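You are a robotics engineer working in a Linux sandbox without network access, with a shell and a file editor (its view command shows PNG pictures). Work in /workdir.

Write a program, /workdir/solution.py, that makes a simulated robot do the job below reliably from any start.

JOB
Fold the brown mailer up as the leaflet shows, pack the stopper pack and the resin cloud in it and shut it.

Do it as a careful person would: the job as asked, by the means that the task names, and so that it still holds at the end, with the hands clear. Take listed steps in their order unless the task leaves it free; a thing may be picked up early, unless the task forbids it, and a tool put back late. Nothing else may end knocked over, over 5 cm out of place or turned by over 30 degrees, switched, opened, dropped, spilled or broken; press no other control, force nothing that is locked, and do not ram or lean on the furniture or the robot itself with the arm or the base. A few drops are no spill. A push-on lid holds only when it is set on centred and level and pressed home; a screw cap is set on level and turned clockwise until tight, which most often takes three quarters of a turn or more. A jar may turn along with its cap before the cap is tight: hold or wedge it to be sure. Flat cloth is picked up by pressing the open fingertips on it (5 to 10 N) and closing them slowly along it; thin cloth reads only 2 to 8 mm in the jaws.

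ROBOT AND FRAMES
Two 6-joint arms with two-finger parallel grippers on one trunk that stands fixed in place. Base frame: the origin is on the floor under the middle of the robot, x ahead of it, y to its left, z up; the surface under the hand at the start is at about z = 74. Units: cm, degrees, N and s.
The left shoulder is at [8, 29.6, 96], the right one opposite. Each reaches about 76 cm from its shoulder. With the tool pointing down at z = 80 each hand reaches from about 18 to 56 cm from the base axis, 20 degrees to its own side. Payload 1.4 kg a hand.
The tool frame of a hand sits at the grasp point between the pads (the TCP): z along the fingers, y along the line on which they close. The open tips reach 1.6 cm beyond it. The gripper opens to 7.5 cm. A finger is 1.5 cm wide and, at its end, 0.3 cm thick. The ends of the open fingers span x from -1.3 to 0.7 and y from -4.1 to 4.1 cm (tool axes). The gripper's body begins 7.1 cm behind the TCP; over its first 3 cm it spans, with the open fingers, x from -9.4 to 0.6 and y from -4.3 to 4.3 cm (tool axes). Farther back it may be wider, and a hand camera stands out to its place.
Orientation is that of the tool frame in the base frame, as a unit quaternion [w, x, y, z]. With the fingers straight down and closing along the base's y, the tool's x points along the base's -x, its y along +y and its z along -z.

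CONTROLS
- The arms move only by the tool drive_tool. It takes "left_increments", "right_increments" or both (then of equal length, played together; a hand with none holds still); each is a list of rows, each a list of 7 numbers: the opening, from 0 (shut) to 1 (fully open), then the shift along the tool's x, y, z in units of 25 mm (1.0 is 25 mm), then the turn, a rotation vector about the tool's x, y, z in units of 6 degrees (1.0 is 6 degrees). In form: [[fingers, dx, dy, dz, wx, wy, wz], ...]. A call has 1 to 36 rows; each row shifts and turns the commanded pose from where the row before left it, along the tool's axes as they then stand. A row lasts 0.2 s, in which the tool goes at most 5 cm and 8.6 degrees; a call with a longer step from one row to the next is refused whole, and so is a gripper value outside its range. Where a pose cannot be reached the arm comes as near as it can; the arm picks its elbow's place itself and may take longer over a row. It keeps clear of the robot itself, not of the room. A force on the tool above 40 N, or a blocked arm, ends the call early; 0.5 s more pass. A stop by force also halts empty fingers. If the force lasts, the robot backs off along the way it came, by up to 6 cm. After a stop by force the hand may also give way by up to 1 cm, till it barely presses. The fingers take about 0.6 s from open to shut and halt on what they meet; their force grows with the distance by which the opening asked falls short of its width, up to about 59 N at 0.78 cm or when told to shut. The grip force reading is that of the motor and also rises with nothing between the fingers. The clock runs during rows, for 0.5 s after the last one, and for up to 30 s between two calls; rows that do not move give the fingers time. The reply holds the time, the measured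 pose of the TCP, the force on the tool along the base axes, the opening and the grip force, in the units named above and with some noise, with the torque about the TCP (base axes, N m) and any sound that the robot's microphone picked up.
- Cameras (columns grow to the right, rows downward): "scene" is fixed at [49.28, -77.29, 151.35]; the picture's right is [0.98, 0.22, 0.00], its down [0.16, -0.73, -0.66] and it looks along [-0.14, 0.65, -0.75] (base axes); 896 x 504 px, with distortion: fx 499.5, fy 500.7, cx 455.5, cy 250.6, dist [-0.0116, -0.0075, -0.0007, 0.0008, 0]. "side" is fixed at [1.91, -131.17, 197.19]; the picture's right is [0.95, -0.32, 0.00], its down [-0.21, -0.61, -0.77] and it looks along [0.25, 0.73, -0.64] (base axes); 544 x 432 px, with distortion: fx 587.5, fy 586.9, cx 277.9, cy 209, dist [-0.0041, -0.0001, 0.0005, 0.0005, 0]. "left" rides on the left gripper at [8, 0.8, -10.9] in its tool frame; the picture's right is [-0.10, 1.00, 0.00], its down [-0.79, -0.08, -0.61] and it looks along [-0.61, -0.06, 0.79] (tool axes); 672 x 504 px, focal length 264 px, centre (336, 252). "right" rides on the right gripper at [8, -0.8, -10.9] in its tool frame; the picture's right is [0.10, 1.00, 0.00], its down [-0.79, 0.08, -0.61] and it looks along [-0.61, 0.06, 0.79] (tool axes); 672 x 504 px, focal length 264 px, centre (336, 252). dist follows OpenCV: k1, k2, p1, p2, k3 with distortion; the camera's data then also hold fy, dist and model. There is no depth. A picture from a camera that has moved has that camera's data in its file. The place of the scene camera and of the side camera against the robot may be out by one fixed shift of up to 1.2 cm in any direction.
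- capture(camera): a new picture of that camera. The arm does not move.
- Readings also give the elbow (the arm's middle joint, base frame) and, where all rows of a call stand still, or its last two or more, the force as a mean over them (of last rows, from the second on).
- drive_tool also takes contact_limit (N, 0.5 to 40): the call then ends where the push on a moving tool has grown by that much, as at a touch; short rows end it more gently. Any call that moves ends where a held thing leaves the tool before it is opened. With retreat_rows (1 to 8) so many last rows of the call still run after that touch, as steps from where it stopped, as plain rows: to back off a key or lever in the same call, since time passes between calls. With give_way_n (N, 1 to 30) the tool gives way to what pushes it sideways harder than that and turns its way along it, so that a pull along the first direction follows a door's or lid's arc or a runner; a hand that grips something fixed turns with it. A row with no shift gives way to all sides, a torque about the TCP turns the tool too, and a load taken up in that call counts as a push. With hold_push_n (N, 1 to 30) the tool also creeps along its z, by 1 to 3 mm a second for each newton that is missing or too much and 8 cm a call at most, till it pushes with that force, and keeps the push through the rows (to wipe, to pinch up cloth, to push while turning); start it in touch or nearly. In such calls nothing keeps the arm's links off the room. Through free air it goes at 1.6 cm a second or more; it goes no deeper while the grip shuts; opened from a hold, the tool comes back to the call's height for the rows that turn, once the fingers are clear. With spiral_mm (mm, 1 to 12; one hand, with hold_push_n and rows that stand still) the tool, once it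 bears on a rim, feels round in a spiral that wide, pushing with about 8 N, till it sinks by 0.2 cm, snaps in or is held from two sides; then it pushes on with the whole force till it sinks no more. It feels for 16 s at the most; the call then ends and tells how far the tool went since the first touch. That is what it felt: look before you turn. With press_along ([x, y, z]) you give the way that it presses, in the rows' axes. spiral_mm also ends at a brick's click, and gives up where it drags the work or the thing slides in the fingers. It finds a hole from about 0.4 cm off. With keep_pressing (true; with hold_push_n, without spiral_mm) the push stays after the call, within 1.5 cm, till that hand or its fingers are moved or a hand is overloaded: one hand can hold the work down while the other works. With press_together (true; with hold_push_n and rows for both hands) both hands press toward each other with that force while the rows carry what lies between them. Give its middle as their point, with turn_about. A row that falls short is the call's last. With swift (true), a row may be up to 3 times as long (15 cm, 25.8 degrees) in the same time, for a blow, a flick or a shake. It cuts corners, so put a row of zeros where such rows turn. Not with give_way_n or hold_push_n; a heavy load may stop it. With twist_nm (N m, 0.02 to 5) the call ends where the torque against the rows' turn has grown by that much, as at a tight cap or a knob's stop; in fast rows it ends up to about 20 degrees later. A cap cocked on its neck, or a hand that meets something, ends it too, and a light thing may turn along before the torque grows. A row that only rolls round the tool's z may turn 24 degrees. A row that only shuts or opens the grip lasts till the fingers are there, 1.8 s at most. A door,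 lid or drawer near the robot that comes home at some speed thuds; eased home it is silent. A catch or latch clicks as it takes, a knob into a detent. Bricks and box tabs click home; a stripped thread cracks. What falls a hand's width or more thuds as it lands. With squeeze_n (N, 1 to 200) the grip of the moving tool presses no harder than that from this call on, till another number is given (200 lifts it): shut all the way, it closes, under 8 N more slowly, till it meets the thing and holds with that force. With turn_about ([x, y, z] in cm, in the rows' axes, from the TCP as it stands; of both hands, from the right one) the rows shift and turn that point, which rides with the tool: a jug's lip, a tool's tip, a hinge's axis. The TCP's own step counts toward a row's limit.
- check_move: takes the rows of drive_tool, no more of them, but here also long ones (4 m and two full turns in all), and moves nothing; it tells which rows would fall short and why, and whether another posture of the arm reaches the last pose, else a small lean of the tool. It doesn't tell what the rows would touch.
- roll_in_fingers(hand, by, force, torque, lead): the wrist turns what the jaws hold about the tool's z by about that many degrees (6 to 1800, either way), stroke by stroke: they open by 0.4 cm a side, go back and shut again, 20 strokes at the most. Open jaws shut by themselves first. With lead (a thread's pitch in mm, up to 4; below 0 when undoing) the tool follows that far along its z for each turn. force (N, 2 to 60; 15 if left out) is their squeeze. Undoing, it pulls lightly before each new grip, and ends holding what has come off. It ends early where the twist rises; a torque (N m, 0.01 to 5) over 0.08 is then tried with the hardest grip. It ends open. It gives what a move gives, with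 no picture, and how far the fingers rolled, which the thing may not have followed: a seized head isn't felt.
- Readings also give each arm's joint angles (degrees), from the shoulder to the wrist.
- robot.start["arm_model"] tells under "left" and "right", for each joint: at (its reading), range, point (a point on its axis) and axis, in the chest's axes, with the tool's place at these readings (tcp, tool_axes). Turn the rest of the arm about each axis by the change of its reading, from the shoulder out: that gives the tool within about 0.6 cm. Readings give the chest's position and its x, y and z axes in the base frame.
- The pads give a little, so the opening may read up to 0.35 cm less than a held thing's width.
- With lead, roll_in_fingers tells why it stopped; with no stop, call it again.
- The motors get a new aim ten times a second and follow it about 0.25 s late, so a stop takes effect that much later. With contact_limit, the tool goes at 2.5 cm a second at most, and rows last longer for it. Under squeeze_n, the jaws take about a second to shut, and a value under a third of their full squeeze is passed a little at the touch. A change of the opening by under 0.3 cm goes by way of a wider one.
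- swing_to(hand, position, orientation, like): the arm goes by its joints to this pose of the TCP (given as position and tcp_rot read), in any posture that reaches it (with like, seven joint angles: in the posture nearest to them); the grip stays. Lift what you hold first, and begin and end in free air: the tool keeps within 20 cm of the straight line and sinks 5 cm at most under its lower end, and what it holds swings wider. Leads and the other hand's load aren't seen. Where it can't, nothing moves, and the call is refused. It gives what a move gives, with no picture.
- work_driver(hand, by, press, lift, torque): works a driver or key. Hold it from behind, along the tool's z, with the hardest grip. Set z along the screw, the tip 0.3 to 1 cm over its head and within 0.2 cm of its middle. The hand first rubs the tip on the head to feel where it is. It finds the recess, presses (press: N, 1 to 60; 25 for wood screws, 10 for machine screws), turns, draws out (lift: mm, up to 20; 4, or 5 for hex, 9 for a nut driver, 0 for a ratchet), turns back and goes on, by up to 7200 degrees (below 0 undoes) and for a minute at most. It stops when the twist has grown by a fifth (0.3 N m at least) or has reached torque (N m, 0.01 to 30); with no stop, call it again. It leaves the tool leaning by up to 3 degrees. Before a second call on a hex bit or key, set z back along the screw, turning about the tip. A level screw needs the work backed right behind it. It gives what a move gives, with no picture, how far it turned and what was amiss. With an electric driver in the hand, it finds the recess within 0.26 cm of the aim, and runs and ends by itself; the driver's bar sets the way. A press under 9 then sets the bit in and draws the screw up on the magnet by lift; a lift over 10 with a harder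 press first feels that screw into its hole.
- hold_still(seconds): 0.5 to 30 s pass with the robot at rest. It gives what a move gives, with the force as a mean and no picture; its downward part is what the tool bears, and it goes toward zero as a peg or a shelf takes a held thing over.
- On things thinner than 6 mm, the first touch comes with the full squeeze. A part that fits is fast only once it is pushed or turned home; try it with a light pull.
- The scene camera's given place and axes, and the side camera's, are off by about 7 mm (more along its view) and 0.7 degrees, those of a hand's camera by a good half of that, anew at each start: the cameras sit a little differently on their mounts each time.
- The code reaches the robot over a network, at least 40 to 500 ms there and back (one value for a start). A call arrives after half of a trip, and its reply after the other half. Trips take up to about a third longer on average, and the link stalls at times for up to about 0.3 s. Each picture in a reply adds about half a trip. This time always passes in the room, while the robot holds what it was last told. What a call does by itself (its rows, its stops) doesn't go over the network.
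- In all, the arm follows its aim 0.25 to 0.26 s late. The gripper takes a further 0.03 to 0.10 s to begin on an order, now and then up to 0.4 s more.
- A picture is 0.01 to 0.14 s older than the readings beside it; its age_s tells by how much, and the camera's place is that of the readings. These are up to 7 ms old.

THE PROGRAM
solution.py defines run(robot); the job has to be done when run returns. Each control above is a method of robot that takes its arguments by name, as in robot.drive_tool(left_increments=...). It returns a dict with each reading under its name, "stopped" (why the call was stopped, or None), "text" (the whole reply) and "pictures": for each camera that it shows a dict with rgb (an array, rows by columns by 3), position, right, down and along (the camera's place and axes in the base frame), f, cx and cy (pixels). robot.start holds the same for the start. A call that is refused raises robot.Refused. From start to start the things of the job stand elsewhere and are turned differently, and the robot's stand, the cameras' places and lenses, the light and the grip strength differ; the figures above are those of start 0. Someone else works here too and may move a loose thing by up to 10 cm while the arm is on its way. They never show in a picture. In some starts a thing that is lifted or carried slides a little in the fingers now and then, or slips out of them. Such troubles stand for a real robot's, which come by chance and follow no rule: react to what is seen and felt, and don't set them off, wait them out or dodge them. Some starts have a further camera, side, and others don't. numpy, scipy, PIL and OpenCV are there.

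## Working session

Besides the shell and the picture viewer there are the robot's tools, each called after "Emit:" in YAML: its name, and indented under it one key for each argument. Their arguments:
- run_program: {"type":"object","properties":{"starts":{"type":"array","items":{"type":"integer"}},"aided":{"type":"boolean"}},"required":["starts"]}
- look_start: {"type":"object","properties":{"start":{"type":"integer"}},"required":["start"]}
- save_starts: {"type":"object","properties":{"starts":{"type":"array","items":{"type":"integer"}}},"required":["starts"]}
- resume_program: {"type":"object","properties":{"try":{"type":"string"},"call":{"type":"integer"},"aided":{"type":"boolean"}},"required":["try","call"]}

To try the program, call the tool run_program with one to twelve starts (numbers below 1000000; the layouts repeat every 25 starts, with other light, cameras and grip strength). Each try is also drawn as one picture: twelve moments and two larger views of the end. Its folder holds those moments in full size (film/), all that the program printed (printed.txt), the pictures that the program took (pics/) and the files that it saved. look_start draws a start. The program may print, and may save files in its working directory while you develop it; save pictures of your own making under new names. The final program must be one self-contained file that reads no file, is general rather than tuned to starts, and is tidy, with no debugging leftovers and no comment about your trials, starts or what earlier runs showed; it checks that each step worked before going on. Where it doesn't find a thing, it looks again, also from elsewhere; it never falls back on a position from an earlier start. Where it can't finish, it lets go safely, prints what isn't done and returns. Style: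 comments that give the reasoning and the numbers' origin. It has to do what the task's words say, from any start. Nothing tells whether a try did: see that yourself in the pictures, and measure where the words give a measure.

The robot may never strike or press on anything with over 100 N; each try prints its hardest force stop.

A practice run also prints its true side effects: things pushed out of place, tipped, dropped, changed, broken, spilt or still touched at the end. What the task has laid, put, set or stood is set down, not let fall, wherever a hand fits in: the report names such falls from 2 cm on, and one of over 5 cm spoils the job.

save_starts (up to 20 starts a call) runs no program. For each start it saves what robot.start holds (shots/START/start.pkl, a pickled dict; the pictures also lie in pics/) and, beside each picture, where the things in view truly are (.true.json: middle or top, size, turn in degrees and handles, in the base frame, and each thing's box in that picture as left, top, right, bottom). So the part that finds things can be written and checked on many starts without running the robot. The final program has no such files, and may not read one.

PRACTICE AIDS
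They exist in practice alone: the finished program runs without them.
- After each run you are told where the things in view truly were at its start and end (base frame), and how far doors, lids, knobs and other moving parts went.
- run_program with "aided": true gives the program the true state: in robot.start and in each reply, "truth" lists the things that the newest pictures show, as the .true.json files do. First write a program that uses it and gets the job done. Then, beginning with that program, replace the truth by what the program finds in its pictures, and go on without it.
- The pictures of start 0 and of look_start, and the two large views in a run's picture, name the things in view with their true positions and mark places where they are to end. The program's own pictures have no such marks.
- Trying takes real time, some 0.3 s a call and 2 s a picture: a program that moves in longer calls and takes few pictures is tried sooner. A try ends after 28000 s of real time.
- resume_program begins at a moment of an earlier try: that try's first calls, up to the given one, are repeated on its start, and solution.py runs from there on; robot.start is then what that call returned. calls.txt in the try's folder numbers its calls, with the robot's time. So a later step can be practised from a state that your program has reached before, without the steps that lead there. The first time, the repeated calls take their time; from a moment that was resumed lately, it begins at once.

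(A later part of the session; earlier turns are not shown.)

```bash
cd /workdir && cat src/j_items.py; cat exp/look.py; cat brief lg mvs; ls runs | tail -20; ls exp
```

```text
PAD = vec(0, 0, 0.8)  # the middle of the pads' contact with a low item
PACKING_TILT = 35  # passes over the front wall with the gripper's body still clear of the lid
PACKING_GRIPS = (35, 29, 41, 23)  # an item taken at another tilt goes in slanting by the difference
ALL_GRIPS = PACKING_GRIPS + (12, 0, 48)


def item_grip(name, end, tilt):
    """The tool's pose in an item's frame: closing across it, leaning toward one of its ends."""
    return tip_at((0, 0, ITEMS[name][2] - 0.6), rz(end) @ ry(-tilt) @ DOWN, PAD)


def slot(side, slant):
    """An item's pose in the box, rolled a little so that the outer finger clears the side wall."""
    return pose((3.3 * side, 0.4, BOARD + 0.4 + 4 * abs(sind(slant))), ry(-11 * side) @ rz(90) @ ry(slant))


class Packer:
    """Handles the two items."""

    def __init__(self, bench):
        self.bench, self.rig, self.est = bench, bench.rig, bench.est
        self.free_slots = [-1, 1]

    def reach(self, hand, T):
        """The margin at a pose and on the way in to it."""
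        return min(self.bench.room({hand: T @ pose(-back * UP)}) for back in (0, 9))

    def glance(self, hand, name):
        """Look at an item from close by; True if it is where it was taken to be."""
        was = self.bench.items[name]
        found = spot_item(self.rig.view(self.rig.picture(hand)), name)
        trace_item(name, found)  # DEBUG
        if found is None:
            self.rig.move({hand: pose(5 * UP) @ self.rig.aim(hand)})
            self.bench.find_item(name)
            return False
        turn = wrap(2 * (yaw_of(found[0]) - yaw_of(was))) / 2
        self.bench.items[name] = flat_pose(*found[0][:2, 3], yaw_of(was) + turn)
        return np.linalg.norm(found[0][:3, 3] - was[:3, 3]) < 1.2 and abs(turn) < 10

    def places(self, name, zone):
        """Places for an item clear of a zone (points) and all else, the near and roomy ones first."""
        bench, table = self.bench, self.bench.table
        busy = np.vstack([zone, bench.item_points(name)])[:, :2]
        places = block(range(12, 68, 2), range(-46, 62, 2), (TABLE_Z,))
        apart = np.linalg.norm(places[:, None, :2] - busy, axis=2).min(1)
        safe = np.minimum(table.to_any[table.index(places)] - 4, 2 * table.depth(places) - 8)
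        merit = np.min([apart - 5, safe, 0 * apart + 5], 0) - 0.12 * np.linalg.norm(places - bench.items[name][:3, 3], axis=1)
        return places[safe > 0][np.argsort(-merit[safe > 0])]

    def draw_near(self, name, zone):
        """With a fingertip, pull an item that no grip reaches toward a place where one does."""
        bench, rig = self.bench, self.rig

        def at(hand, shift, z, *push):
            return bench.fingertip(hand, bench.items[name][:3, 3] + shift + (ITEMS[name][2] + z) * UP, *push)

        start = bench.items[name][:3, 3]
        hand = max(HANDS, key=lambda h: bench.room({h: at(h, 0, 0)}) - np.linalg.norm(start - ARM_BASE[h]))
        places = sorted(self.places(name, zone)[:300], key=lambda p: np.linalg.norm(p - start))
        goal = next((p for p in places if bench.room({hand: at(hand, p - start, 0)}) > 6
                     and self.best_grip(name, ALL_GRIPS, pose(p - start) @ bench.items[name])[0] > 12), None)
        if goal is None:
            raise Failed(f"the {name} lies out of reach")
        bench.park(OTHER[hand])
        bench.travel(hand, at(hand, 0, 3) @ pose(-9 * UP))
        if self.glance(hand, name):
            way = unit(goal - start)
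            shift = way * min(np.linalg.norm(goal - start) + 2, 14)
            rig.move({hand: [(None, 0), at(hand, 0, 1.5)]})
            drop = bench.bear_down({hand: at(hand, 0, 0, 6)}, 6)[hand]
            rig.move({hand: [at(hand, s * shift, -drop, 6, way) for s in (0.3, 0.6, 1)] + [at(hand, shift, 6)]}, 1.2)
            bench.items[name] = pose(shift) @ bench.items[name]

    def holds(self, hand, name):
        return abs(self.rig.opening(hand) - ITEMS[name][1] + 0.2) < 0.8

    def transfer(self, hand, name, grip, goal, height):
        """Take an item, carry it at a height and set it down at a pose. False if it did not get there."""
        bench, rig = self.bench, self.rig
        bench.park(OTHER[hand])
        bench.travel(hand, pose(2 * UP) @ bench.items[name] @ grip @ pose(-8 * UP))
        if not self.glance(hand, name):
            return False
        taken, put = bench.items[name] @ grip, goal @ grip
        rig.move({hand: taken @ pose(-3 * UP)}, 2)
        rig.move({hand: taken}, 0.8)
        rig.move({hand: (None, 0)}, settle=4, squeeze_n=20)
        for path, step in (([pose(height * UP) @ taken], 2), ([pose(height * UP) @ put], 2.5),
                           ([pose(2 * UP) @ put], 1.2), ([put], 0.5)):
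            if self.holds(hand, name):
                rig.move({hand: path}, step)
        arrived = self.holds(hand, name)
        rig.move({hand: (None, max(rig.opening(hand), ITEMS[name][1]) + 0.8)}, settle=2, squeeze_n=200)
        rig.move({hand: pose(9 * UP) @ rig.aim(hand)}, 1.5)
        if arrived:
            bench.items[name] = goal
        return arrived

    def set_aside(self, name, zone):
        """Put an item clear of a zone (points), where it can later be taken for packing."""
        bench = self.bench
        for _ in range(7):
            margin, hand, end, tilt = self.best_grip(name, ALL_GRIPS)
            log("grip", name, round(margin), hand, end, tilt)  # DEBUG
            if margin < 5:
                self.draw_near(name, zone)
                continue
            grip = item_grip(name, end, tilt)
            goals = (flat_pose(*p[:2], atan2d(*(p - ARM_BASE[hand])[1::-1]) - end + turn)
                     for p in self.places(name, zone) for turn in (0, -35, 35, -70, 70))
            goal = next((T for T in goals if self.reach(hand, T @ grip) > 8
                         and self.reach(hand, T @ item_grip(name, end, PACKING_GRIPS[1])) > 8), None)
            if goal is not None and self.transfer(hand, name, grip, goal, 3.5):
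                self.rig.move({hand: (goal @ grip @ pose(-10 * UP), FULL_GAP)})
                self.glance(hand, name)
                if np.linalg.norm(bench.items[name][:3, 3] - goal[:3, 3]) < 3:
                    return bench.park(hand)
        raise Failed(f"the {name} could not be moved")

    def best_grip(self, name, tilts, item=None):
        """Margin, hand, end and tilt of the grip with most room; earlier tilts win when there is enough."""
        item = self.bench.items[name] if item is None else item
        options = [(min(self.reach(hand, item @ item_grip(name, end, tilt)), 14), hand, end, tilt)
                   for hand in sorted(HANDS, key=lambda h: np.linalg.norm(item[:3, 3] - ARM_BASE[h]))
                   for tilt in tilts for end in (0, 180)]
        return max(options, key=lambda option: option[0])

    def clear_away(self):
        """Move the items off the blank and out of where it and the hands will sweep."""
        bench = self.bench
        items, bench.items = bench.items, {}
        stations = [self.est.box()] + [bench.best_spot(work)[0] for work in
                                       (prise_work(), scoop_work(), back_work(), side_work("right"), side_work("left"))]
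        bench.items = items
        blank = surface_points({})[::2]
        zone = np.vstack([apply(between(A, B, s), blank) for A, B in zip(stations, stations[1:3]) for s in (0, 0.3, 0.6, 1)]
                         + [apply(B, block(range(-28, 29, 4), (-6, 0, 6), (0,))) for B in stations[3:]])
        for name in ITEMS:
            in_the_way = np.linalg.norm((zone - items[name][:3, 3])[:, :2], axis=1).min() < 6
            if in_the_way or self.best_grip(name, PACKING_GRIPS)[0] < 7:
                self.set_aside(name, zone)

    def in_box(self, hand, name):
        """Look into the box: most of the item has to show on its floor."""
        rig = self.rig
        self.bench.travel(hand, Stop(vec(2, -2.5, 17), forward(PACKING_TILT)).pose(hand, self.est.box()))
        self.bench.inspect(hand, 0.8)
        view = rig.view(rig.picture(hand))
        floor = block(np.arange(-7.5, 7.6, 0.25), np.arange(-4.5, 4.9, 0.25), (2,))
        area = sample(view.coloured(name).astype(np.float32), view.pic.project(apply(self.est.box(), floor))).sum() / 16
        log("in box", name, area)  # DEBUG
        return area > 8

    def pack(self, name):
        bench = self.bench
        for _ in range(7):
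            margin, hand, end, tilt = self.best_grip(name, PACKING_GRIPS)
            log("grip", name, round(margin), hand, end, tilt)  # DEBUG
            if margin < 4:
                self.set_aside(name, apply(self.est.box(), block(range(-18, 19, 3), range(-12, 31, 3), (0,))))
                continue
            bench.park(OTHER[hand])
            if not self.in_box(hand, name):
                side = max(self.free_slots, key=lambda s: s * SIDE[hand])
                goal = self.est.box() @ slot(side, tilt - PACKING_TILT) @ pose(R=rz(-end))
                self.transfer(hand, name, item_grip(name, end, tilt), goal, 9)
                if not self.in_box(hand, name):
                    continue
                self.free_slots.remove(side)
            del bench.items[name]
            return bench.park(hand)
        raise Failed(f"the {name} could not be put in")
# offline: rebuild the survey views of a run from its dumped pictures
from dev import *
class R0:
    def __init__(s,r): s.start=r
def shots(run):
    out=[]
    with open(run+'/shots.pkl','rb') as f:
        while 1:
            try: out.append(pickle.load(f))
            except EOFError: return out
def rig_of(s):
    r=Rig(R0(s['readings'])); r.est.x,r.est.P,r.est.mount,r.tints=s['x'].copy(),s['P'].astype(float),s['mount'],s['tints']; return r
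def pic_of(run,s):
    return Picture(s['cam'],{**s['data'],'rgb':cv2.imread(f"{run}/p{s['n']:03d}_{s['cam']}.jpg")[:,:,::-1]},s['readings'])
#!/usr/bin/env python3
# brief run: one line per start
import sys,glob,re
for d in sorted(glob.glob(f'/workdir/runs/{int(sys.argv[1]):03d}_*'),key=lambda d:int(d.split('start')[1])):
    o=[]; cur=None
    for l in open(d+'/log.txt'):
        l=l.strip(); w=l.split()
        if l.startswith('CHECK'): o.append(f'@{w[1]}:{w[3]}'); t=w[5]
        elif l.startswith('== fold'): cur=w[2]
        elif 'STATE' in l and cur:
            m=re.search(' '+cur+r':(-?\d+)~\d+(\(.*?\))?',l)
            if m and (len(o)<1 or o[-1]!=m[1]+(m[2] or '')): o.append(m[1]+(m[2] or ''))
        elif l.startswith('failed'): o.append('F:'+('stop' if 'force' in l else 'reach' if 'reach' in l else ' '.join(w[-3:])))
        elif l.startswith('FAILED'): o.append(l[:90])
        elif 'relocate' in l: o.append('reloc')
        elif 'left the tool' in l: o.append('lost')
        elif 'click' in l: o.append('click')
        elif l.startswith('grip'): o.append('g'+w[2][0]+w[3])
        elif l.startswith(('route','slide','in box')): o.append(l.replace(' ','')[:24])
    print(d.split('start')[1]+':',' '.join(o))
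#!/usr/bin/env python3
# lg [run number] [from checkpoint] [to checkpoint]; V=1 shows waypoints
import sys,re,glob,os
a=sys.argv[1:]+['']*3
n,_,st=a[0].partition('/')
d=sorted(glob.glob(f'/workdir/runs/{int(n):03d}_start'+(st or '*') if n.isdigit() else '/workdir/runs/*_start'+(st or '*')))[-1]; on=not a[1]; out='#### '+os.path.basename(d)
for l in open(d+'/log.txt'):
    l=re.sub(r' +',' ',re.sub(r'\[ +','[',l.strip())).replace('_ear','E').replace('. ',' ').replace('.]',']').replace('np.float64','') if not l.startswith('   .') else '.'+re.sub(r' +',' ',re.sub(r'\[ +','[',l[4:].strip()))
    if l.startswith('CHECKPOINT'):
        n=l.split(); on=on or n[1]==a[1]
        if on: out+=f'\n@{n[1]} {n[3]} t={float(n[5]):.0f}'
        if n[1]==a[2]: break
    elif on and (l[0]!='.' or os.environ.get('V')): out+=(' ' if l[:2]=='==' and out.split('\n')[-1][0]=='@' else '\n')+l[:260].replace('STATE ','')
print(out)
#!/usr/bin/env python3
# mv run/start from to : command vs reading per move (base frame)
import sys,glob,pickle
sys.path.insert(0,'/workdir')
from dev import *
n,_,st=sys.argv[1].partition('/')
d=sorted(glob.glob(f'/workdir/runs/{int(n):03d}_start'+(st or '*')))[-1]
f=open(d+'/moves.pkl','rb'); hs=sys.argv[4].split(',') if len(sys.argv)>4 else HANDS
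np.set_printoptions(precision=1,suppress=True)
while 1:
    try: n,c,r=pickle.load(f)
    except EOFError: break
    if int(sys.argv[2])<=n<=int(sys.argv[3]):
        print(n,*[f"{h[0]} {apply(tool_pose(r,h),TIP)} lag {apply(tool_pose(r,h),TIP)-apply(c[h],TIP)} {pose_change(c[h],tool_pose(r,h))[3:]} F{np.round(r[h+'_force']).astype(int)} g{r[h+'_finger_gap']:.1f}/{r[h+'_grip_force']:.0f}".replace('  ',' ').replace('[ ','[') for h in hs])
050_start15
051_start15
052_start15
053_start15
054_start15
055_start15
056_start15
057_start15
058_start15
059_start13
060_start0
060_start19
061_start0
061_start11
061_start13
061_start19
061_start2
061_start20
061_start5
061_start9
dbg.py
e1.py
e2.py
e3.py
lib0.py
look.py
old_fold.py
```

```bash
cd /workdir && ./brief 61; V=1 ./lg 61/2 clear | cut -c1-200 | head -90
```

```text
0: @survey:35 gc14 @clear:49 reloc 22(21) @pf:131 -1(-0) -0(-0) FAILED pb the crease 'back' does not stay folded
2: @survey:35 gc14 @clear:49 -3(0) 30(28) @pf:156 23(25) @pb:189 84(84) @front:207 F:missed the card 13(14?) F:missed the card 8(9?) F:missed the card 8(9?) F:missed the card 7(8) FAILED back the crease 'back' does not stay folded
5: @survey:35 gc14 @clear:49 reloc reloc 25(22) @pf:126 lost 2(3) 25(24) @pb:308 lost 85(85) @front:403 F:missed the card 15(16?) F:missed the card 7(6?) F:missed the card 8(8?) F:missed the card 7(7?) FAILED back the crease 'back' does not stay folded
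9: @survey:35 gp14 gc14 @clear:63 reloc reloc reloc 28(27) @pf:117 -1(-0) F:stop -1(-0) 24(25) @pb:288 84(84) @front:384 F:missed the card 19(20?) F:missed the card 17(17?) F:missed the card 14(14?) F:missed the card 11(10?) FAILED back the crease 'back' does not stay folded
11: @survey:35 gp14 gc14 @clear:63 26(24) @pf:75 -1(0) -1(-0) lost 25(26) @pb:139 83(84) @front:159 84(86?) 84(87?) @back:182 82(76?) 94(89) @earsR:205 lost 50(51) F:stop 50(52?) reloc FAILED sideR the mailer does not look as expected
13: @survey:35 gp14 gc-29 gc14 gc14 @clear:74 27(25) @pf:153 -2(0) 24(26) @pb:190 lost 83(84) @front:211 F:missed the card 18(20?) F:missed the card 9(9?) F:missed the card 10(11?) F:missed the card 9(10?) FAILED back the crease 'back' does not stay folded
19: @survey:35 gp6 @clear:49 -3(0) -2(0) 27(25) @pf:85 reloc reloc reloc reloc reloc F:stop -0(-0) -1(-0) FAILED pb the crease 'back' does not stay folded
20: @survey:35 gp14 gc9 @clear:63 F:reach 0(0) routeright1724 F:reach 0(0) routeright2123 F:reach 0(0) routeright1723 F:reach 1(0) routeright1223 F:reach 1(0) routeright1923 F:reach 1(0) FAILED pf the crease 'front' does not stay folded
#### 061_start2
@clear 49 t=76 == fold front 0
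spot [47 -3 -54] -> [42 0 -45] 18 -24
spot [47 -3 -54] -> [42 0 -45] 18 -24
52 47.3 -2.5 -54 err -0.2 0.2 1 m 204/217
58 43.4 -0.7 -49 err -0.4 -0.2 0 m 222/242
spot [43 -1 -49] -> [42 0 -45] 18 7
61 43.9 -0.7 -49 err -0.1 0.1 0 m 213/221
67 43.1 -0.5 -49 err -0.5 -0.3 0 m 234/244
spot [43 -0 -49] -> [42 0 -45] 18 10
70 43.6 -0.5 -48 err -0.1 0.1 1 m 214/227
76 42.9 -0.4 -48 err -0.5 -0.3 1 m 230/242
spot [43 -0 -48] -> [42 0 -45] 18 11
79 43.4 -0.4 -48 err -0.2 0.0 1 m 217/223
85 42.9 -0.3 -48 err -0.5 -0.2 1 m 235/243
spot [43 -0 -48] -> [42 0 -45] 18 12
88 43.4 -0.4 -48 err -0.2 0.1 1 m 217/222
94 42.9 -0.3 -48 err -0.6 -0.2 1 m 238/245
spot [43 -0 -48] -> [42 0 -45] 18 12
97 43.3 -0.4 -48 err -0.2 0.1 1 m 215/220
103 42.8 -0.3 -48 err -0.6 -0.2 1 m 233/243
spot [43 -0 -48] -> [42 0 -45] 18 12
106 43.3 -0.3 -48 err -0.3 0.1 1 m 215/222
111 42.8 -0.3 -48 err -0.6 -0.3 0 m 236/243
spot [43 -0 -48] -> [42 0 -45] 18 13
114 43.2 -0.4 -48 err -0.3 0.0 0 m 213/220
119 42.8 -0.3 -48 err -0.6 -0.2 0 m 233/242
.121 l [3. -4.4 6.2] off [-0.2 -0.1 -0.1] F [10 1 0] g 7.5
122 42.8 -0.4 -47 err -0.6 -0.3 1 m 119/119
.123 l [3. -4.4 1.4] off [-0.2 -0.3 -0.1] F [5 1 2] g 7.5
124 42.8 -0.5 -47 err -0.4 -0.4 1 m 77/78
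.125 l [3. -4.4 1. ] off [-0.2 -0.2 -0.1] F [6 1 1] g 7.5
.127 l [3. -8.1 0.1] off [0. -0.4 -0.5] F [-5 -2 19] g 6.1
.128 l [3. -5.2 0. ] off [-0.1 -0.2 -0.5] F [-2 0 21] g 5.4
.130 l [6. -5.2 1.9] off [-0.2 -0.4 -0.2] F [-8 1 -2] g 7.5
.131 l [6. -6. 8.] off [-0.1 -0.2 -0.3] F [-6 1 -1] g 7.5
132 42.5 -0.6 -47 err -0.6 -0.3 1 front:-3~2(0) m 186/199
== fold front 1
spot [42 -1 -47] -> [42 0 -45] 18 14
.133 l [3. -4.4 6.2] off [-0.2 -0.1 -0.2] F [9 1 0] g 7.5
134 42.5 -0.7 -48 err -0.5 -0.4 0 m 109/111
.135 l [3. -4.4 1.5] off [-0.2 -0.1 -0. ] F [0 0 2] g 7.5
136 42.5 -0.7 -47 err -0.4 -0.4 1 m 78/80
.137 l [3. -4.4 1. ] off [-0.1 -0.1 -0.1] F [7 0 0] g 7.5
.139 l [3. -8.1 0.1] off [0. -0.4 -0.4] F [3 0 18] g 6.0
.140 l [3. -5.1 0. ] off [0.1 -0. -0.6] F [0 -1 21] g 5.3
.142 l [6. -5.1 1.9] off [-0.1 -0.3 -0.3] F [-8 1 -1] g 7.5
.143 l [6. -6. 8.] off [-0.1 -0.2 -0.3] F [-2 0 -2] g 7.5
144 42.2 -0.8 -48 err -0.6 -0.4 0 front:-3~2(0) m 188/198
== fold front 2
spot [42 -1 -48] -> [42 0 -45] 18 15
.145 l [3. -4.4 6.2] off [-0.3 -0.2 -0.1] F [7 2 1] g 7.5
146 42.2 -0.9 -48 err -0.5 -0.5 0 m 113/113
.147 l [3. -4.4 1.5] off [-0.3 -0.2 0.1] F [1 0 3] g 7.5
148 42.3 -1.0 -47 err -0.4 -0.5 1 m 77/80
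.149 l [3. -4.4 1. ] off [-0.1 -0.2 0. ] F [7 0 1] g 7.5
.151 l [3. -8.1 0.1] off [0.2 -0.3 -0.5] F [3 -3 15] g 6.2
.152 l [3. -5.1 0. ] off [0. -0.1 -0.2] F [-3 3 23] g 5.9
.154 l [6. -5.1 1.9] off [-0.1 -0.3 -0.2] F [-9 1 -2] g 7.5
.155 l [6. -6. 8.] off [-0.1 0. -0.2] F [-6 0 0] g 7.5
156 41.8 -1.1 -47 err -0.6 -0.3 1 front:30~1(28) m 191/200
@pf 156 t=260 == fold back 0
spot [42 -1 -47] -> [48 -2 -45] 18 -7
spot [42 -1 -47] -> [48 -2 -45] 18 -7
159 41.9 -0.8 -47 err -0.7 0.0 1 m 228/236
165 46.1 -1.4 -46 err -0.7 0.2 1 m 218/239
spot [46 -1 -46] -> [48 -2 -45] 18 11
168 46.1 -1.3 -46 err -0.7 0.2 1 m 219/226
173 47.0 -1.7 -46 err -0.7 0.2 1 m 220/249
spot [47 -2 -46] -> [48 -2 -45] 18 14
.175 l [10. 4.2 6.2] off [-0.2 -0.1 0.1] F [4 -2 0] g 7.3
176 46.9 -1.5 -46 err -0.8 0.2 1 m 162/180
.177 l [10. 4.2 1.4] off [-0.2 -0.1 0.2] F [0 -1 2] g 7.3
178 46.9 -1.5 -46 err -0.9 0.3 1 m 160/169
.179 l [10. 4.2 1. ] off [-0.1 -0.2 0.1] F [-2 0 1] g 7.3
.181 l [10. 7.9 0.1] off [-0. 0. -0.5] F [3 -2 13] g 5.7
.182 r [19.5 -1.5 4.2] off [0.2 -0.6 0. ] F [-4 -5 1] g 0.0
.183 r [19.5 -1.5 1.4] off [0.3 -0.4 0. ] F [-4 -6 2] g 0.0
.185 l [10. 5.1 0. ] off [-0. -0.2 -0.5] F [1 -3 25] g 5.6
.187 l [13. 5.1 1.9] off [-0.1 -0. -0.2] F [-8 0 -2] g 7.3
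.188 l [13. 6. 8.] off [-0. -0.2 -0.3] F [-7 2 -2] g 7.3
189 47.0 -1.7 -46 err -0.7 0.3 1 back:23~1(25) m 174/190
@pb 189 t=326 == fold front 0
spot [47 -2 -46] -> [48 -2 -45] 18 14
.190 l [9. -11. 7.] off [-0.1 -0.3 -0.1] F [4 1 1] g 3.1
191 46.8 -1.9 -46 err -0.7 -0.0 1 m 229/270
.192 l [4.8 -8.7 2.6] off [-0.2 -0.2 -0. ] F [6 3 2] g 3.1
.193 l [4.8 -8. 3.1] off [-0.3 -0.1 -0.2] F [-1 -2 -2] g 0.4
.197 l [4.8 -5.2 4.3] off [-0.4 0.1 -0. ] F [2 0 -1] g 0.2
spot [47 -2 -46] -> [47 -2 -46] 18 18
```

View /workdir/start0/pics/000_scene.png

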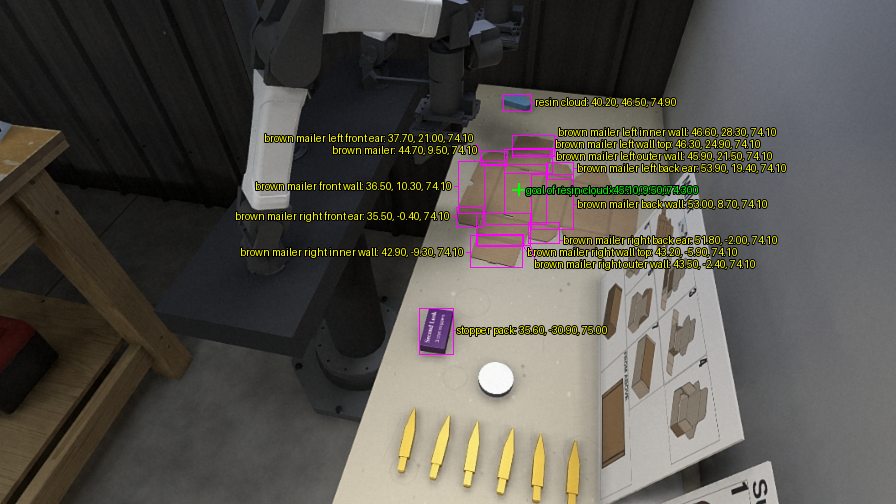

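```bash
cd /workdir && ./mvs 61/2 50 76; ./mvs 61/2 159 173
```

```text
50 l [45.  4.9 83.9] lag [0. 0. 0.2] [0.1 0.1 0.4] F[-6 4 0] g0.0/45 r [24.3 -28.5 95.6] lag [0.2 -0.1 0. ] [0. -0.4 0.3] F[0 -1 0] g7.5/0
51 l [45.  4.9 83.9] lag [0. 0. 0.2] [0.1 0.1 0.4] F[-2 3 0] g0.0/45 r [50.6 -11.6 83.3] lag [0. 0. 0.1] [-0.2 0.2 -0.3] F[-8 -4 -2] g0.0/46
53 l [45.2 4.8 76.2] lag [0.2 -0.  0.3] [0.1 -0.2 0.5] F[1 -2 1] g0.0/45 r [50.6 -11.6 75.5] lag [-0. -0.  0.1] [0.1 -0.1 -0.2] F[0 0 2] g0.0/46
54 l [44.9 5.1 74.5] lag [0.3 -0.1 0.5] [-0. -0.4 0.4] F[1 -1 7] g0.0/46 r [50.2 -11.8 74.2] lag [0.2 0.1 0.8] [0.2 -0.9 -0. ] F[4 3 13] g0.0/46
55 l [44.9 5.1 74.5] lag [0.3 -0.1 0.6] [-0. -0.4 0.4] F[2 -2 8] g0.0/46 r [50.2 -11.8 74.1] lag [0.2 0. 0.7] [0.2 -0.9 -0. ] F[4 2 13] g0.0/46
56 l [40.2 6.3 74.5] lag [3.2 -1.2 0.8] [-2.6 -6.7 0.7] F[6 -1 10] g0.0/46 r [47.6 -9.1 74.2] lag [2.4 -1.3 0.8] [-3.5 -5.7 0.7] F[6 -4 11] g0.0/45
57 l [38.7 7.1 83.5] lag [0.3 0.2 -0.1] [0.2 -0.2 0.4] F[0 1 -3] g0.0/46 r [46.9 -8.7 82.8] lag [0.1 -0.2 -0.4] [-0.5 0.2 0.4] F[-2 0 -3] g0.0/46
59 l [41.  6.5 83.8] lag [0.3 -0.  0.1] [0. -0.3 0.1] F[-5 3 0] g0.0/46 r [46.9 -8.7 82.9] lag [0.1 -0.2 -0.3] [-0.4 0.1 0.4] F[1 0 -3] g0.0/45
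60 l [41.  6.5 83.8] lag [0.3 -0.  0.1] [0. -0.3 0.1] F[-5 2 -1] g0.0/45 r [47.5 -9.7 83.2] lag [0.1 -0.1 -0. ] [-0.3 0.  0.2] F[-6 -3 0] g0.0/46
62 l [41.  6.4 76.2] lag [0.3 -0.1 0.3] [0.2 -0.1 0.2] F[0 -1 2] g0.0/46 r [47.5 -9.7 75.6] lag [-0. -0.1 0.2] [-0.4 -0.2 0.2] F[-1 -1 2] g0.0/45
63 l [40.5 6.6 74.5] lag [0.2 -0.1 0.3] [0. -0.1 -0. ] F[-1 -1 7] g0.0/45 r [47. -9.9 74.2] lag [0.1 -0.1 0.7] [-0. -0.4 0.2] F[-4 -2 12] g0.0/45
64 l [40.5 6.7 74.4] lag [0.2 -0.1 0.5] [0. -0.1 -0. ] F[1 -1 10] g0.0/45 r [47. -9.9 74.2] lag [0.1 -0.1 0.7] [-0. -0.4 0.2] F[-4 -1 11] g0.0/45
65 l [40.  6.5 74.5] lag [2.8 -1.  0.8] [-1.7 -6.  0.4] F[7 -1 11] g0.0/45 r [46.7 -9.4 74.2] lag [1.5 -1.6 0.8] [-3.8 -3.4 0.2] F[7 -5 13] g0.0/46
66 l [38.9 7.1 83.5] lag [0.2 0.1 -0.1] [0.6 -0.4 0.1] F[1 1 -2] g0.0/45 r [46.7 -8.8 83. ] lag [0.1 -0.2 -0.2] [-0.5 0.1 0.3] F[4 1 -2] g0.0/46
68 l [40.6 6.6 83.8] lag [0.3 -0.1 0.1] [0.1 -0.4 -0.1] F[-4 3 -1] g0.0/46 r [46.7 -8.8 83.1] lag [0.1 -0.1 -0.1] [-0.5 -0.1 0.3] F[6 3 -1] g0.0/46
69 l [40.6 6.6 83.8] lag [0.3 -0.1 0.1] [0.1 -0.4 -0.1] F[-3 2 0] g0.0/45 r [47.2 -9.4 83.3] lag [0. 0.1 0.1] [-0. -0.1 0.3] F[2 1 -1] g0.0/45
71 l [40.6 6.7 76.1] lag [0.2 0. 0.2] [0.2 -0.2 0. ] F[-1 1 2] g0.0/45 r [47.1 -9.5 75.6] lag [-0.1 -0.1 0.2] [-0.1 0.1 0. ] F[0 1 2] g0.0/45
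72 l [40.3 6.8 74.5] lag [0.4 -0.1 0.3] [0.1 -0.2 0.1] F[0 -1 6] g0.0/45 r [46.7 -9.7 74.2] lag [0.1 -0.  0.7] [-0.1 -0.1 -0.1] F[-3 0 11] g0.0/46
73 l [40.3 6.9 74.4] lag [0.4 -0.1 0.4] [0.1 -0.2 0.1] F[1 -1 10] g0.0/45 r [46.7 -9.7 74.2] lag [0.1 -0.  0.7] [-0.1 -0.1 -0.1] F[-3 -2 12] g0.0/45
74 l [39.8 6.7 74.5] lag [2.6 -0.6 0.8] [-0.8 -5.2 0.3] F[7 0 11] g0.0/45 r [46.5 -9.3 74.2] lag [1.1 -1.4 0.7] [-3.1 -2.5 0.4] F[7 -4 12] g0.0/45
75 l [38.8 6.9 83.6] lag [0.1 -0.1 -0.1] [0.5 -0.3 0.1] F[0 0 -3] g0.0/46 r [46.7 -9. 83. ] lag [0. -0.3 -0.2] [-0.6 0.2 0.3] F[-1 -1 -2] g0.0/45
160 l [39.5 5.8 76.1] lag [0.1 -0.1 0.2] [0.5 -0.3 0.3] F[0 0 2] g0.0/44 r [46. -10.6 75.5] lag [0. -0.3 0.2] [-0.3 0. -0.3] F[-3 -1 2] g0.0/46
161 l [39.1 6.1 74.5] lag [0.2 -0.2 0.3] [0.2 -0.3 0.4] F[-5 3 7] g0.0/45 r [45.6 -10.8 74.2] lag [0.1 -0.2 0.6] [-0.2 -0.2 -0.2] F[-6 -4 12] g0.0/45
162 l [39.1 6.1 74.5] lag [0.2 -0.2 0.4] [0.2 -0.3 0.4] F[-4 3 10] g0.0/44 r [45.6 -10.8 74.2] lag [0.1 -0.2 0.6] [-0.2 -0.2 -0.2] F[-4 -2 11] g0.0/46
163 l [44.1 5.3 74.4] lag [-1.8 0.4 0.2] [1.  4.1 -0.1] F[-8 3 9] g0.0/44 r [50.5 -11.8 74.2] lag [-2.5 -0.1 0.6] [0.3 5.5 -0.1] F[-10 -1 12] g0.0/45
164 l [45.1 4.4 83.4] lag [-0. -0.3 -0.4] [-0.2 -0.2 -0.2] F[0 -1 -3] g0.0/45 r [52.5 -11.6 82.9] lag [-0.2 -0.3 -0.2] [-0.3 0.2 -0.2] F[12 4 0] g0.0/45
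166 l [43.4 5.4 83.5] lag [-0.1 -0.2 -0.3] [0.1 0.1 -0.1] F[6 -3 0] g0.0/45 r [52.4 -11.6 82.9] lag [-0.2 -0.4 -0.2] [-0.3 0.3 -0.2] F[6 3 0] g0.0/45
167 l [43.4 5.4 83.5] lag [-0.1 -0.2 -0.3] [0.1 0.1 -0.1] F[5 -3 -1] g0.0/44 r [50.3 -11.  83. ] lag [-0.1 -0.4 -0.2] [-0.3 0.2 -0.1] F[-2 -1 -1] g0.0/45
169 l [43.7 5.2 75.9] lag [0.2 -0.3 -0. ] [-0.2 -0.3 -0.1] F[-1 1 1] g0.0/44 r [50.4 -11.  75.6] lag [-0. -0.4 0.2] [-0.3 0.1 -0.1] F[-2 -1 3] g0.0/45
170 l [43.3 5.5 74.5] lag [0.2 -0.4 0.4] [-0.2 -0.2 0.2] F[-5 3 8] g0.0/43 r [50. -11.2 74.2] lag [0.2 -0.3 0.8] [-0.1 -0.4 -0.2] F[5 1 14] g0.0/45
171 l [44.5 5.1 74.5] lag [-1.2 0.4 0.1] [1.3 2.5 -0. ] F[-4 2 6] g0.0/44 r [51.1 -11.9 74.2] lag [-1.8 0.  0.6] [0.9 3.9 -0.1] F[-3 2 12] g0.0/45
172 l [45.2 4.6 83.6] lag [0. -0.3 -0.2] [0.1 -0. -0. ] F[-1 1 -3] g0.0/45 r [52.4 -11.6 82.8] lag [-0. -0.3 -0.4] [-0.2 0.2 -0.2] F[-1 0 -2] g0.0/45
```

```bash
cd /workdir && V=1 ./lg 61/2 front | cut -c1-200 | head -30; ls runs/061_start2 | sed -n '1,400p' | grep -E '^f(20[0-9]|21[0-9]|22[0-9])' | tr '\n' ' '; cat dev.py | head -60
```

```text
#### 061_start2
@front 207 t=398 == fold back 0
.208 l [14.6 8.9 5.2] off [-0. -0.2 -0.1] F [2 -4 3] g 4.5
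209 47.9 -1.8 -50 err -1.1 0.3 1 m 203/223
.210 l [10.6 8.1 2.6] off [0.6 0.1 -0.5] F [11 -1 4] g 4.5
failed: the jaws missed the card
.213 l [17. -3. 13.] off [-0.2 -0.3 -0.3] F [-3 2 0] g 7.5
215 48.5 -3.6 -48 err -0.8 0.1 1 back:13~1(14?) m 278/294
== fold back 1
.216 l [14.6 9.7 4.4] off [-0.2 -0.1 -0. ] F [2 -3 2] g 4.5
217 48.5 -3.4 -48 err -1.0 0.3 1 m 204/214
.218 l [10.6 8.5 2. ] off [0.6 0. 0. ] F [15 2 8] g 4.5
failed: the jaws missed the card
.221 l [17. -3. 13.] off [-0.3 -0.5 -0.2] F [-4 1 -1] g 7.5
223 49.3 -5.0 -47 err -0.8 0.1 1 back:8~1(9?) m 265/277
== fold back 2
.224 l [14.6 10.1 4. ] off [-0.2 -0.1 -0.2] F [3 -5 3] g 4.5
225 49.4 -4.9 -48 err -0.9 0.2 0 m 208/216
.226 l [10.6 8.6 1.7] off [0.6 0.1 0.3] F [22 0 19] g 4.5
failed: the jaws missed the card
.229 l [17. -3. 13.] off [-0.3 -0.3 -0.3] F [-1 1 -3] g 7.5
231 50.1 -6.4 -47 err -0.8 0.2 1 back:8~1(9?) m 260/274
== fold back 3
.232 l [14.6 10.1 4. ] off [-0.3 -0.1 -0.1] F [2 -1 1] g 4.5
233 50.1 -6.3 -47 err -0.9 0.2 1 m 206/215
.234 l [10.6 8.6 1.8] off [0.6 0.1 0.4] F [20 1 15] g 4.5
failed: the jaws missed the card
.237 l [17. -3. 13.] off [-0.2 -0.4 -0.2] F [-5 0 -1] g 7.5
238 50.6 -7.5 -46 err -0.8 0.2 2 back:7~1(8) m 260/272
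FAILED back the crease 'back' does not stay folded
f207_left.jpg f209_left.jpg f214_left.jpg f217_left.jpg f222_left.jpg f225_left.jpg import glob,pickle,sys,json,time
for f in sorted(glob.glob('/workdir/src/*.py')): exec(compile(open(f).read(),f,'exec'))
np.set_printoptions(precision=2,suppress=True,linewidth=200)
def load(f): return pickle.load(open(f,'rb'))
def draw(view,cam,angles,label='',scale=1):
    im=(255*(view.pic.rgb[:,:,::-1]/255)**.8).astype(np.uint8)
    im=cv2.resize(im,None,fx=scale,fy=scale,interpolation=cv2.INTER_CUBIC)
    for uv in view.visible_edges(cam,angles)[2]: cv2.circle(im,tuple((((uv+.5)*scale-.5)*16).astype(int).tolist()),14,(0,255,0),-1,cv2.LINE_AA,4)
    cv2.putText(im,label,(5,18),0,.55,(0,255,255)); return im
def grid(ims,cols,w=None,f='v/a.jpg'):
    if w: ims=[cv2.resize(i,(w,i.shape[0]*w//i.shape[1]),interpolation=cv2.INTER_AREA) for i in ims]
    h=max(i.shape[0] for i in ims); ims=[np.pad(i,((0,h-i.shape[0]),(0,0),(0,0))) for i in ims]
    ims+= [ims[0]*0]*(-len(ims)%cols)
    cv2.imwrite(f,np.vstack([np.hstack(ims[i:i+cols]) for i in range(0,len(ims),cols)]))
def moves(run):
    out=[]
    with open(run+'/moves.pkl','rb') as f:
        while True:
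            try: out.append(pickle.load(f))
            except EOFError: return out
def lowest(h,T,gap=1):
    return min(min(min(a[2],b[2])-r for a,b,r in arm_capsules(h,T)),min(apply(T,P[P[:,2]<0])[:,2].min() for P in gripper_pieces(gap)))-74
def chk(h,T,gap=1):
    q,m=joints_for(h,T); return f"{m:4.0f}/{self_clearance({h:T}):3.0f}/{lowest(h,T,gap):4.1f}"
MU=np.diag([-1.,1,1,1]); MY=np.diag([1.,-1,1,1])
def sd(h,T): return T if h=='right' else MU@T@MY
PL=[(40,0,-90),(44,0,-90),(48,0,-90),(44,7,-90),(46,14,-90),(44,16,-75),(42,20,-65),(44,0,-80),(44,0,-100)]
def table(label,Ts,gap=1,places=None):
    "Ts: right-hand poses in box frame; prints room/plate clearance per placement for both hands"
    s=''
    for h in HANDS:
        s+=' '+h[0]+':'
        lo=99
        for x,y,a in places or PL:
            B=pose((x,y,74),rz(a)); W=[B@sd(h,T) for T in Ts]
            s+=f" {min(joints_for(h,T)[1] for T in W):3.0f}/{min(9,min(self_clearance({h:T}) for T in W)):<2.0f}"; lo=min(lo,min(lowest(h,T,gap) for T in W))
    print(f'{label:14s}',s,f'low {lo:.1f}')
def fmap(jobs,yaws,xs=(38,42,46,50),ys=(-6,0,6,12,18)):
    "jobs: [(hand,[T..])]; prints least joint room (plate clearance x5) per placement"
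    print('      '+' | '.join(f'yaw {a}'.ljust(4*len(ys)) for a in yaws)); print('  y   '+' | '.join(''.join(f'{y:4d}' for y in ys) for a in yaws))
    for x in xs:
        print(f'x {x}  '+' | '.join(''.join(f"{min(min(joints_for(h,W)[1],5*self_clearance({h:W})) for h,Ts in jobs for W in [pose((x,y,74),rz(a))@sd(h,T) for T in Ts]):4.0f}" for y in ys) for a in yaws))
from scipy.spatial import ConvexHull
import functools,itertools
def _pp(n):
    ol=PANELS[n][3]; g=np.array([(x,y,.15) for x in np.arange(ol[:,0].min(),ol[:,0].max(),.9) for y in np.arange(ol[:,1].min(),ol[:,1].max(),.9)])
    return np.vstack([g[inside(ol,g)],EDGES[n][0],np.c_[ol,np.full(len(ol),.15)]])
PP={n:_pp(n) for n in PANELS}
@functools.lru_cache(None)
def hulls(gap):
    P=gripper_pieces(gap); P=[block((-9.4,.6),(-4.3,4.3),(-10,-7.1)),P[1],block((6.8,10),(-2.2,2.2),(-13.4,-10.2)),block((-1.5,7),(-.8,.8),(-12.6,-11))]+P[2:]
    names=['palm','motor','cam','rod']+[f'f{s}{i}' for s in '-+' for i in range(4)]
    return [(n,p,np.unique(ConvexHull(p).equations.round(5),axis=0)) for n,p in zip(names,P)]
def cloud(angles):
    ps=panel_poses(angles); return np.vstack([apply(ps[n],PP[n]) for n in PANELS]),np.concatenate([[n]*len(PP[n]) for n in PANELS])
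def clear(T,gap,cl,work=(),B=None,hand='right'):
    "least clearance of the tool (box frame) to panels / table; fingers may touch panels in work"
    P,own=cl; Q=apply(inv(T),P); w=np.isin(own,work); best=(9,'')
    for n,V,E in hulls(gap):
        d=(Q@E[:,:3].T+E[:,3]).max(1)-.15
```

```bash
cd /workdir && V=1 ./lg 61/0 pf | grep -E "^\.[0-9]+ l \[10. (7|5)|back:|==" | cut -c1-150 | head -30;  V=1 ./lg 61/11 pf pb | grep -E "^\.[0-9]+ l \[10. (7|5)|back:|==" | cut -c1-150; V=1 ./lg 61/13 pf pb | grep -E "^\.[0-9]+ l \[10. (7|5)|back:|==" | cut -c1-150
```

```text
@pf 131 t=226 == fold back 0
.147 l [10. 7.9 0.1] off [-0.1 1.1 -0.4] F [-3 2 17] g 5.7
.151 l [10. 5.1 0. ] off [-0.3 0.8 -0.6] F [2 -2 22] g 5.0
155 47.5 10.5 -53 err -0.7 -0.5 -0 back:-1~1(-0) m 248/259
== fold back 1
.162 l [10. 7.9 0.1] off [0.1 1.2 -0.4] F [-2 1 18] g 5.7
.163 l [10. 5.1 0. ] off [-0.1 0.9 -0.6] F [2 -2 22] g 5.0
167 47.5 10.5 -53 err -0.6 -0.6 0 back:-1~1(-0) m 256/260
== fold back 2
.174 l [10. 7.9 0.1] off [0.1 1.2 -0.4] F [-1 1 17] g 5.7
.175 l [10. 5.1 0. ] off [-0.3 1. -0.6] F [1 1 20] g 4.9
179 47.5 10.5 -53 err -0.7 -0.4 0 back:-1~1(-0) m 247/254
== fold back 3
.186 l [10. 7.9 0.1] off [0.2 1.2 -0.4] F [3 -2 17] g 5.6
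.187 l [10. 5.1 0. ] off [-0.1 0.9 -0.6] F [1 0 21] g 5.0
191 47.4 10.4 -53 err -0.7 -0.5 0 back:-1~1(-0) m 251/256
== fold back 4
.198 l [10. 7.9 0.1] off [0.1 1.1 -0.3] F [-2 1 19] g 5.6
.199 l [10. 5.1 0. ] off [-0.1 0.9 -0.6] F [0 -2 22] g 5.0
203 47.4 10.4 -52 err -0.7 -0.5 1 back:-1~1(-0) m 247/256
== fold back 5
.210 l [10. 7.9 0.1] off [0.2 1.1 -0.3] F [-3 1 18] g 5.6
.211 l [10. 5.1 0. ] off [-0. 0.9 -0.6] F [2 0 20] g 5.0
215 47.4 10.4 -52 err -0.7 -0.5 1 back:-0~1(-0) m 252/256
@pf 75 t=133 == fold back 0
.99 l [10. 7.9 0.1] off [0.1 0.3 -0.3] F [0 -1 17] g 5.8
.103 l [10. 5.1 0. ] off [0.2 0.2 -0.5] F [0 -9 25] g 5.0
107 47.8 11.9 -57 err 0.1 0.8 0 back:-1~1(0) m 241/258
== fold back 1
.114 l [10. 7.9 0.1] off [0.4 0.3 -0.3] F [-3 4 18] g 5.8
.115 l [10. 5.1 0. ] off [0.6 0.1 -0.5] F [1 -11 27] g 5.0
119 47.9 11.9 -57 err 0.2 0.9 -0 back:-1~1(-0) m 247/259
== fold back 2
.127 l [10. 7.9 0.1] off [0.2 0.3 -0.4] F [-2 3 20] g 5.7
.134 l [10. 5.1 0. ] off [0.4 0.2 -0.2] F [0 -7 24] g 5.6
139 48.2 12.0 -57 err 0.2 0.9 -0 back:25~1(26) m 204/218
@pf 153 t=261 == fold back 0
.170 l [10. 7.9 0.1] off [0.1 -0. -0.4] F [-5 2 14] g 5.8
.174 l [10. 5.1 0. ] off [0.3 -0.1 -0.6] F [0 -2 23] g 5.0
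178 47.6 2.6 -42 err -0.3 0.1 -0 back:-2~1(0) m 252/261
== fold back 1
.185 l [10. 7.9 0.1] off [0.2 0.1 -0.5] F [-5 2 16] g 5.8
.186 l [10. 5.1 0. ] off [0.4 0.1 -0.4] F [0 -2 25] g 5.6
190 47.5 2.5 -42 err -0.3 -0.1 -0 back:24~1(26) m 191/209
```

```bash
cd /workdir && ./mont v/a.jpg 2 600 runs/061_start2/f178_left.jpg runs/061_start2/f209_left.jpg
```

```text
(no output)
```

View /workdir/v/a.jpg

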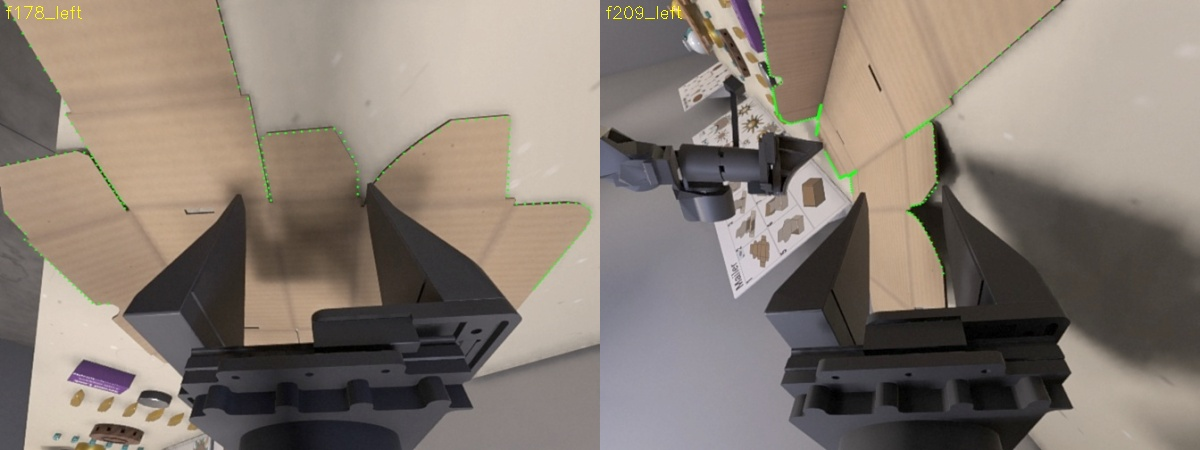

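```bash
cd /workdir && grep -n "^def \|^    def " exp/old_fold.py; sed -n '/def raise_back/,/def [a-z]*_ear/p' exp/old_fold.py | head -70; sed -n '/def roll_side/,/def [a-z_]*wing/p' exp/old_fold.py | head -90
```

```text
9:def turned(name, angles):
13:def inward(turn, tilt, roll=0):
21:    def __init__(self, rig):
24:    def put(self, hand, T, force=None, point=TIP):
31:    def room(self, hand, T):
35:    def fingertip(self, hand, p, press=0):
44:    def slide(self, goal):
67:    def prise(self, hand, wall, u, width, squeeze=16, press=14, hold=None):
104:    def press_floor(self, hand, u, v, R, force=22):
110:    def back_wall(self, hand):
134:    def wall_grip(self, a=90, tilt=20, back=0, gap=0):
138:    def hold_side(self, hand):
141:    def front_wall(self, hand):
172:    def take_front(self, hand):
181:    def leave_front(self, hand):
185:    def carry(self, hand, goal):
191:    def push_flap(self, hand, name, path, end=155, hold=4):
208:    def front_ear(self, hand):
214:    def back_ear(self, hand):
222:    def wing(self, hand):
244:    def pinch_wing(self, hand):
256:    def tuck(self, hand):
278:    def shut(self, hand, T=120):
309:    def side_grip(self, z=3.2, v=-1.5, tilt=28, roll=0):
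312:    def take_side(self, hand, **k):
316:    def side_wall(self, hand):
349:    def latch(self, hand, use_hook=False):
```

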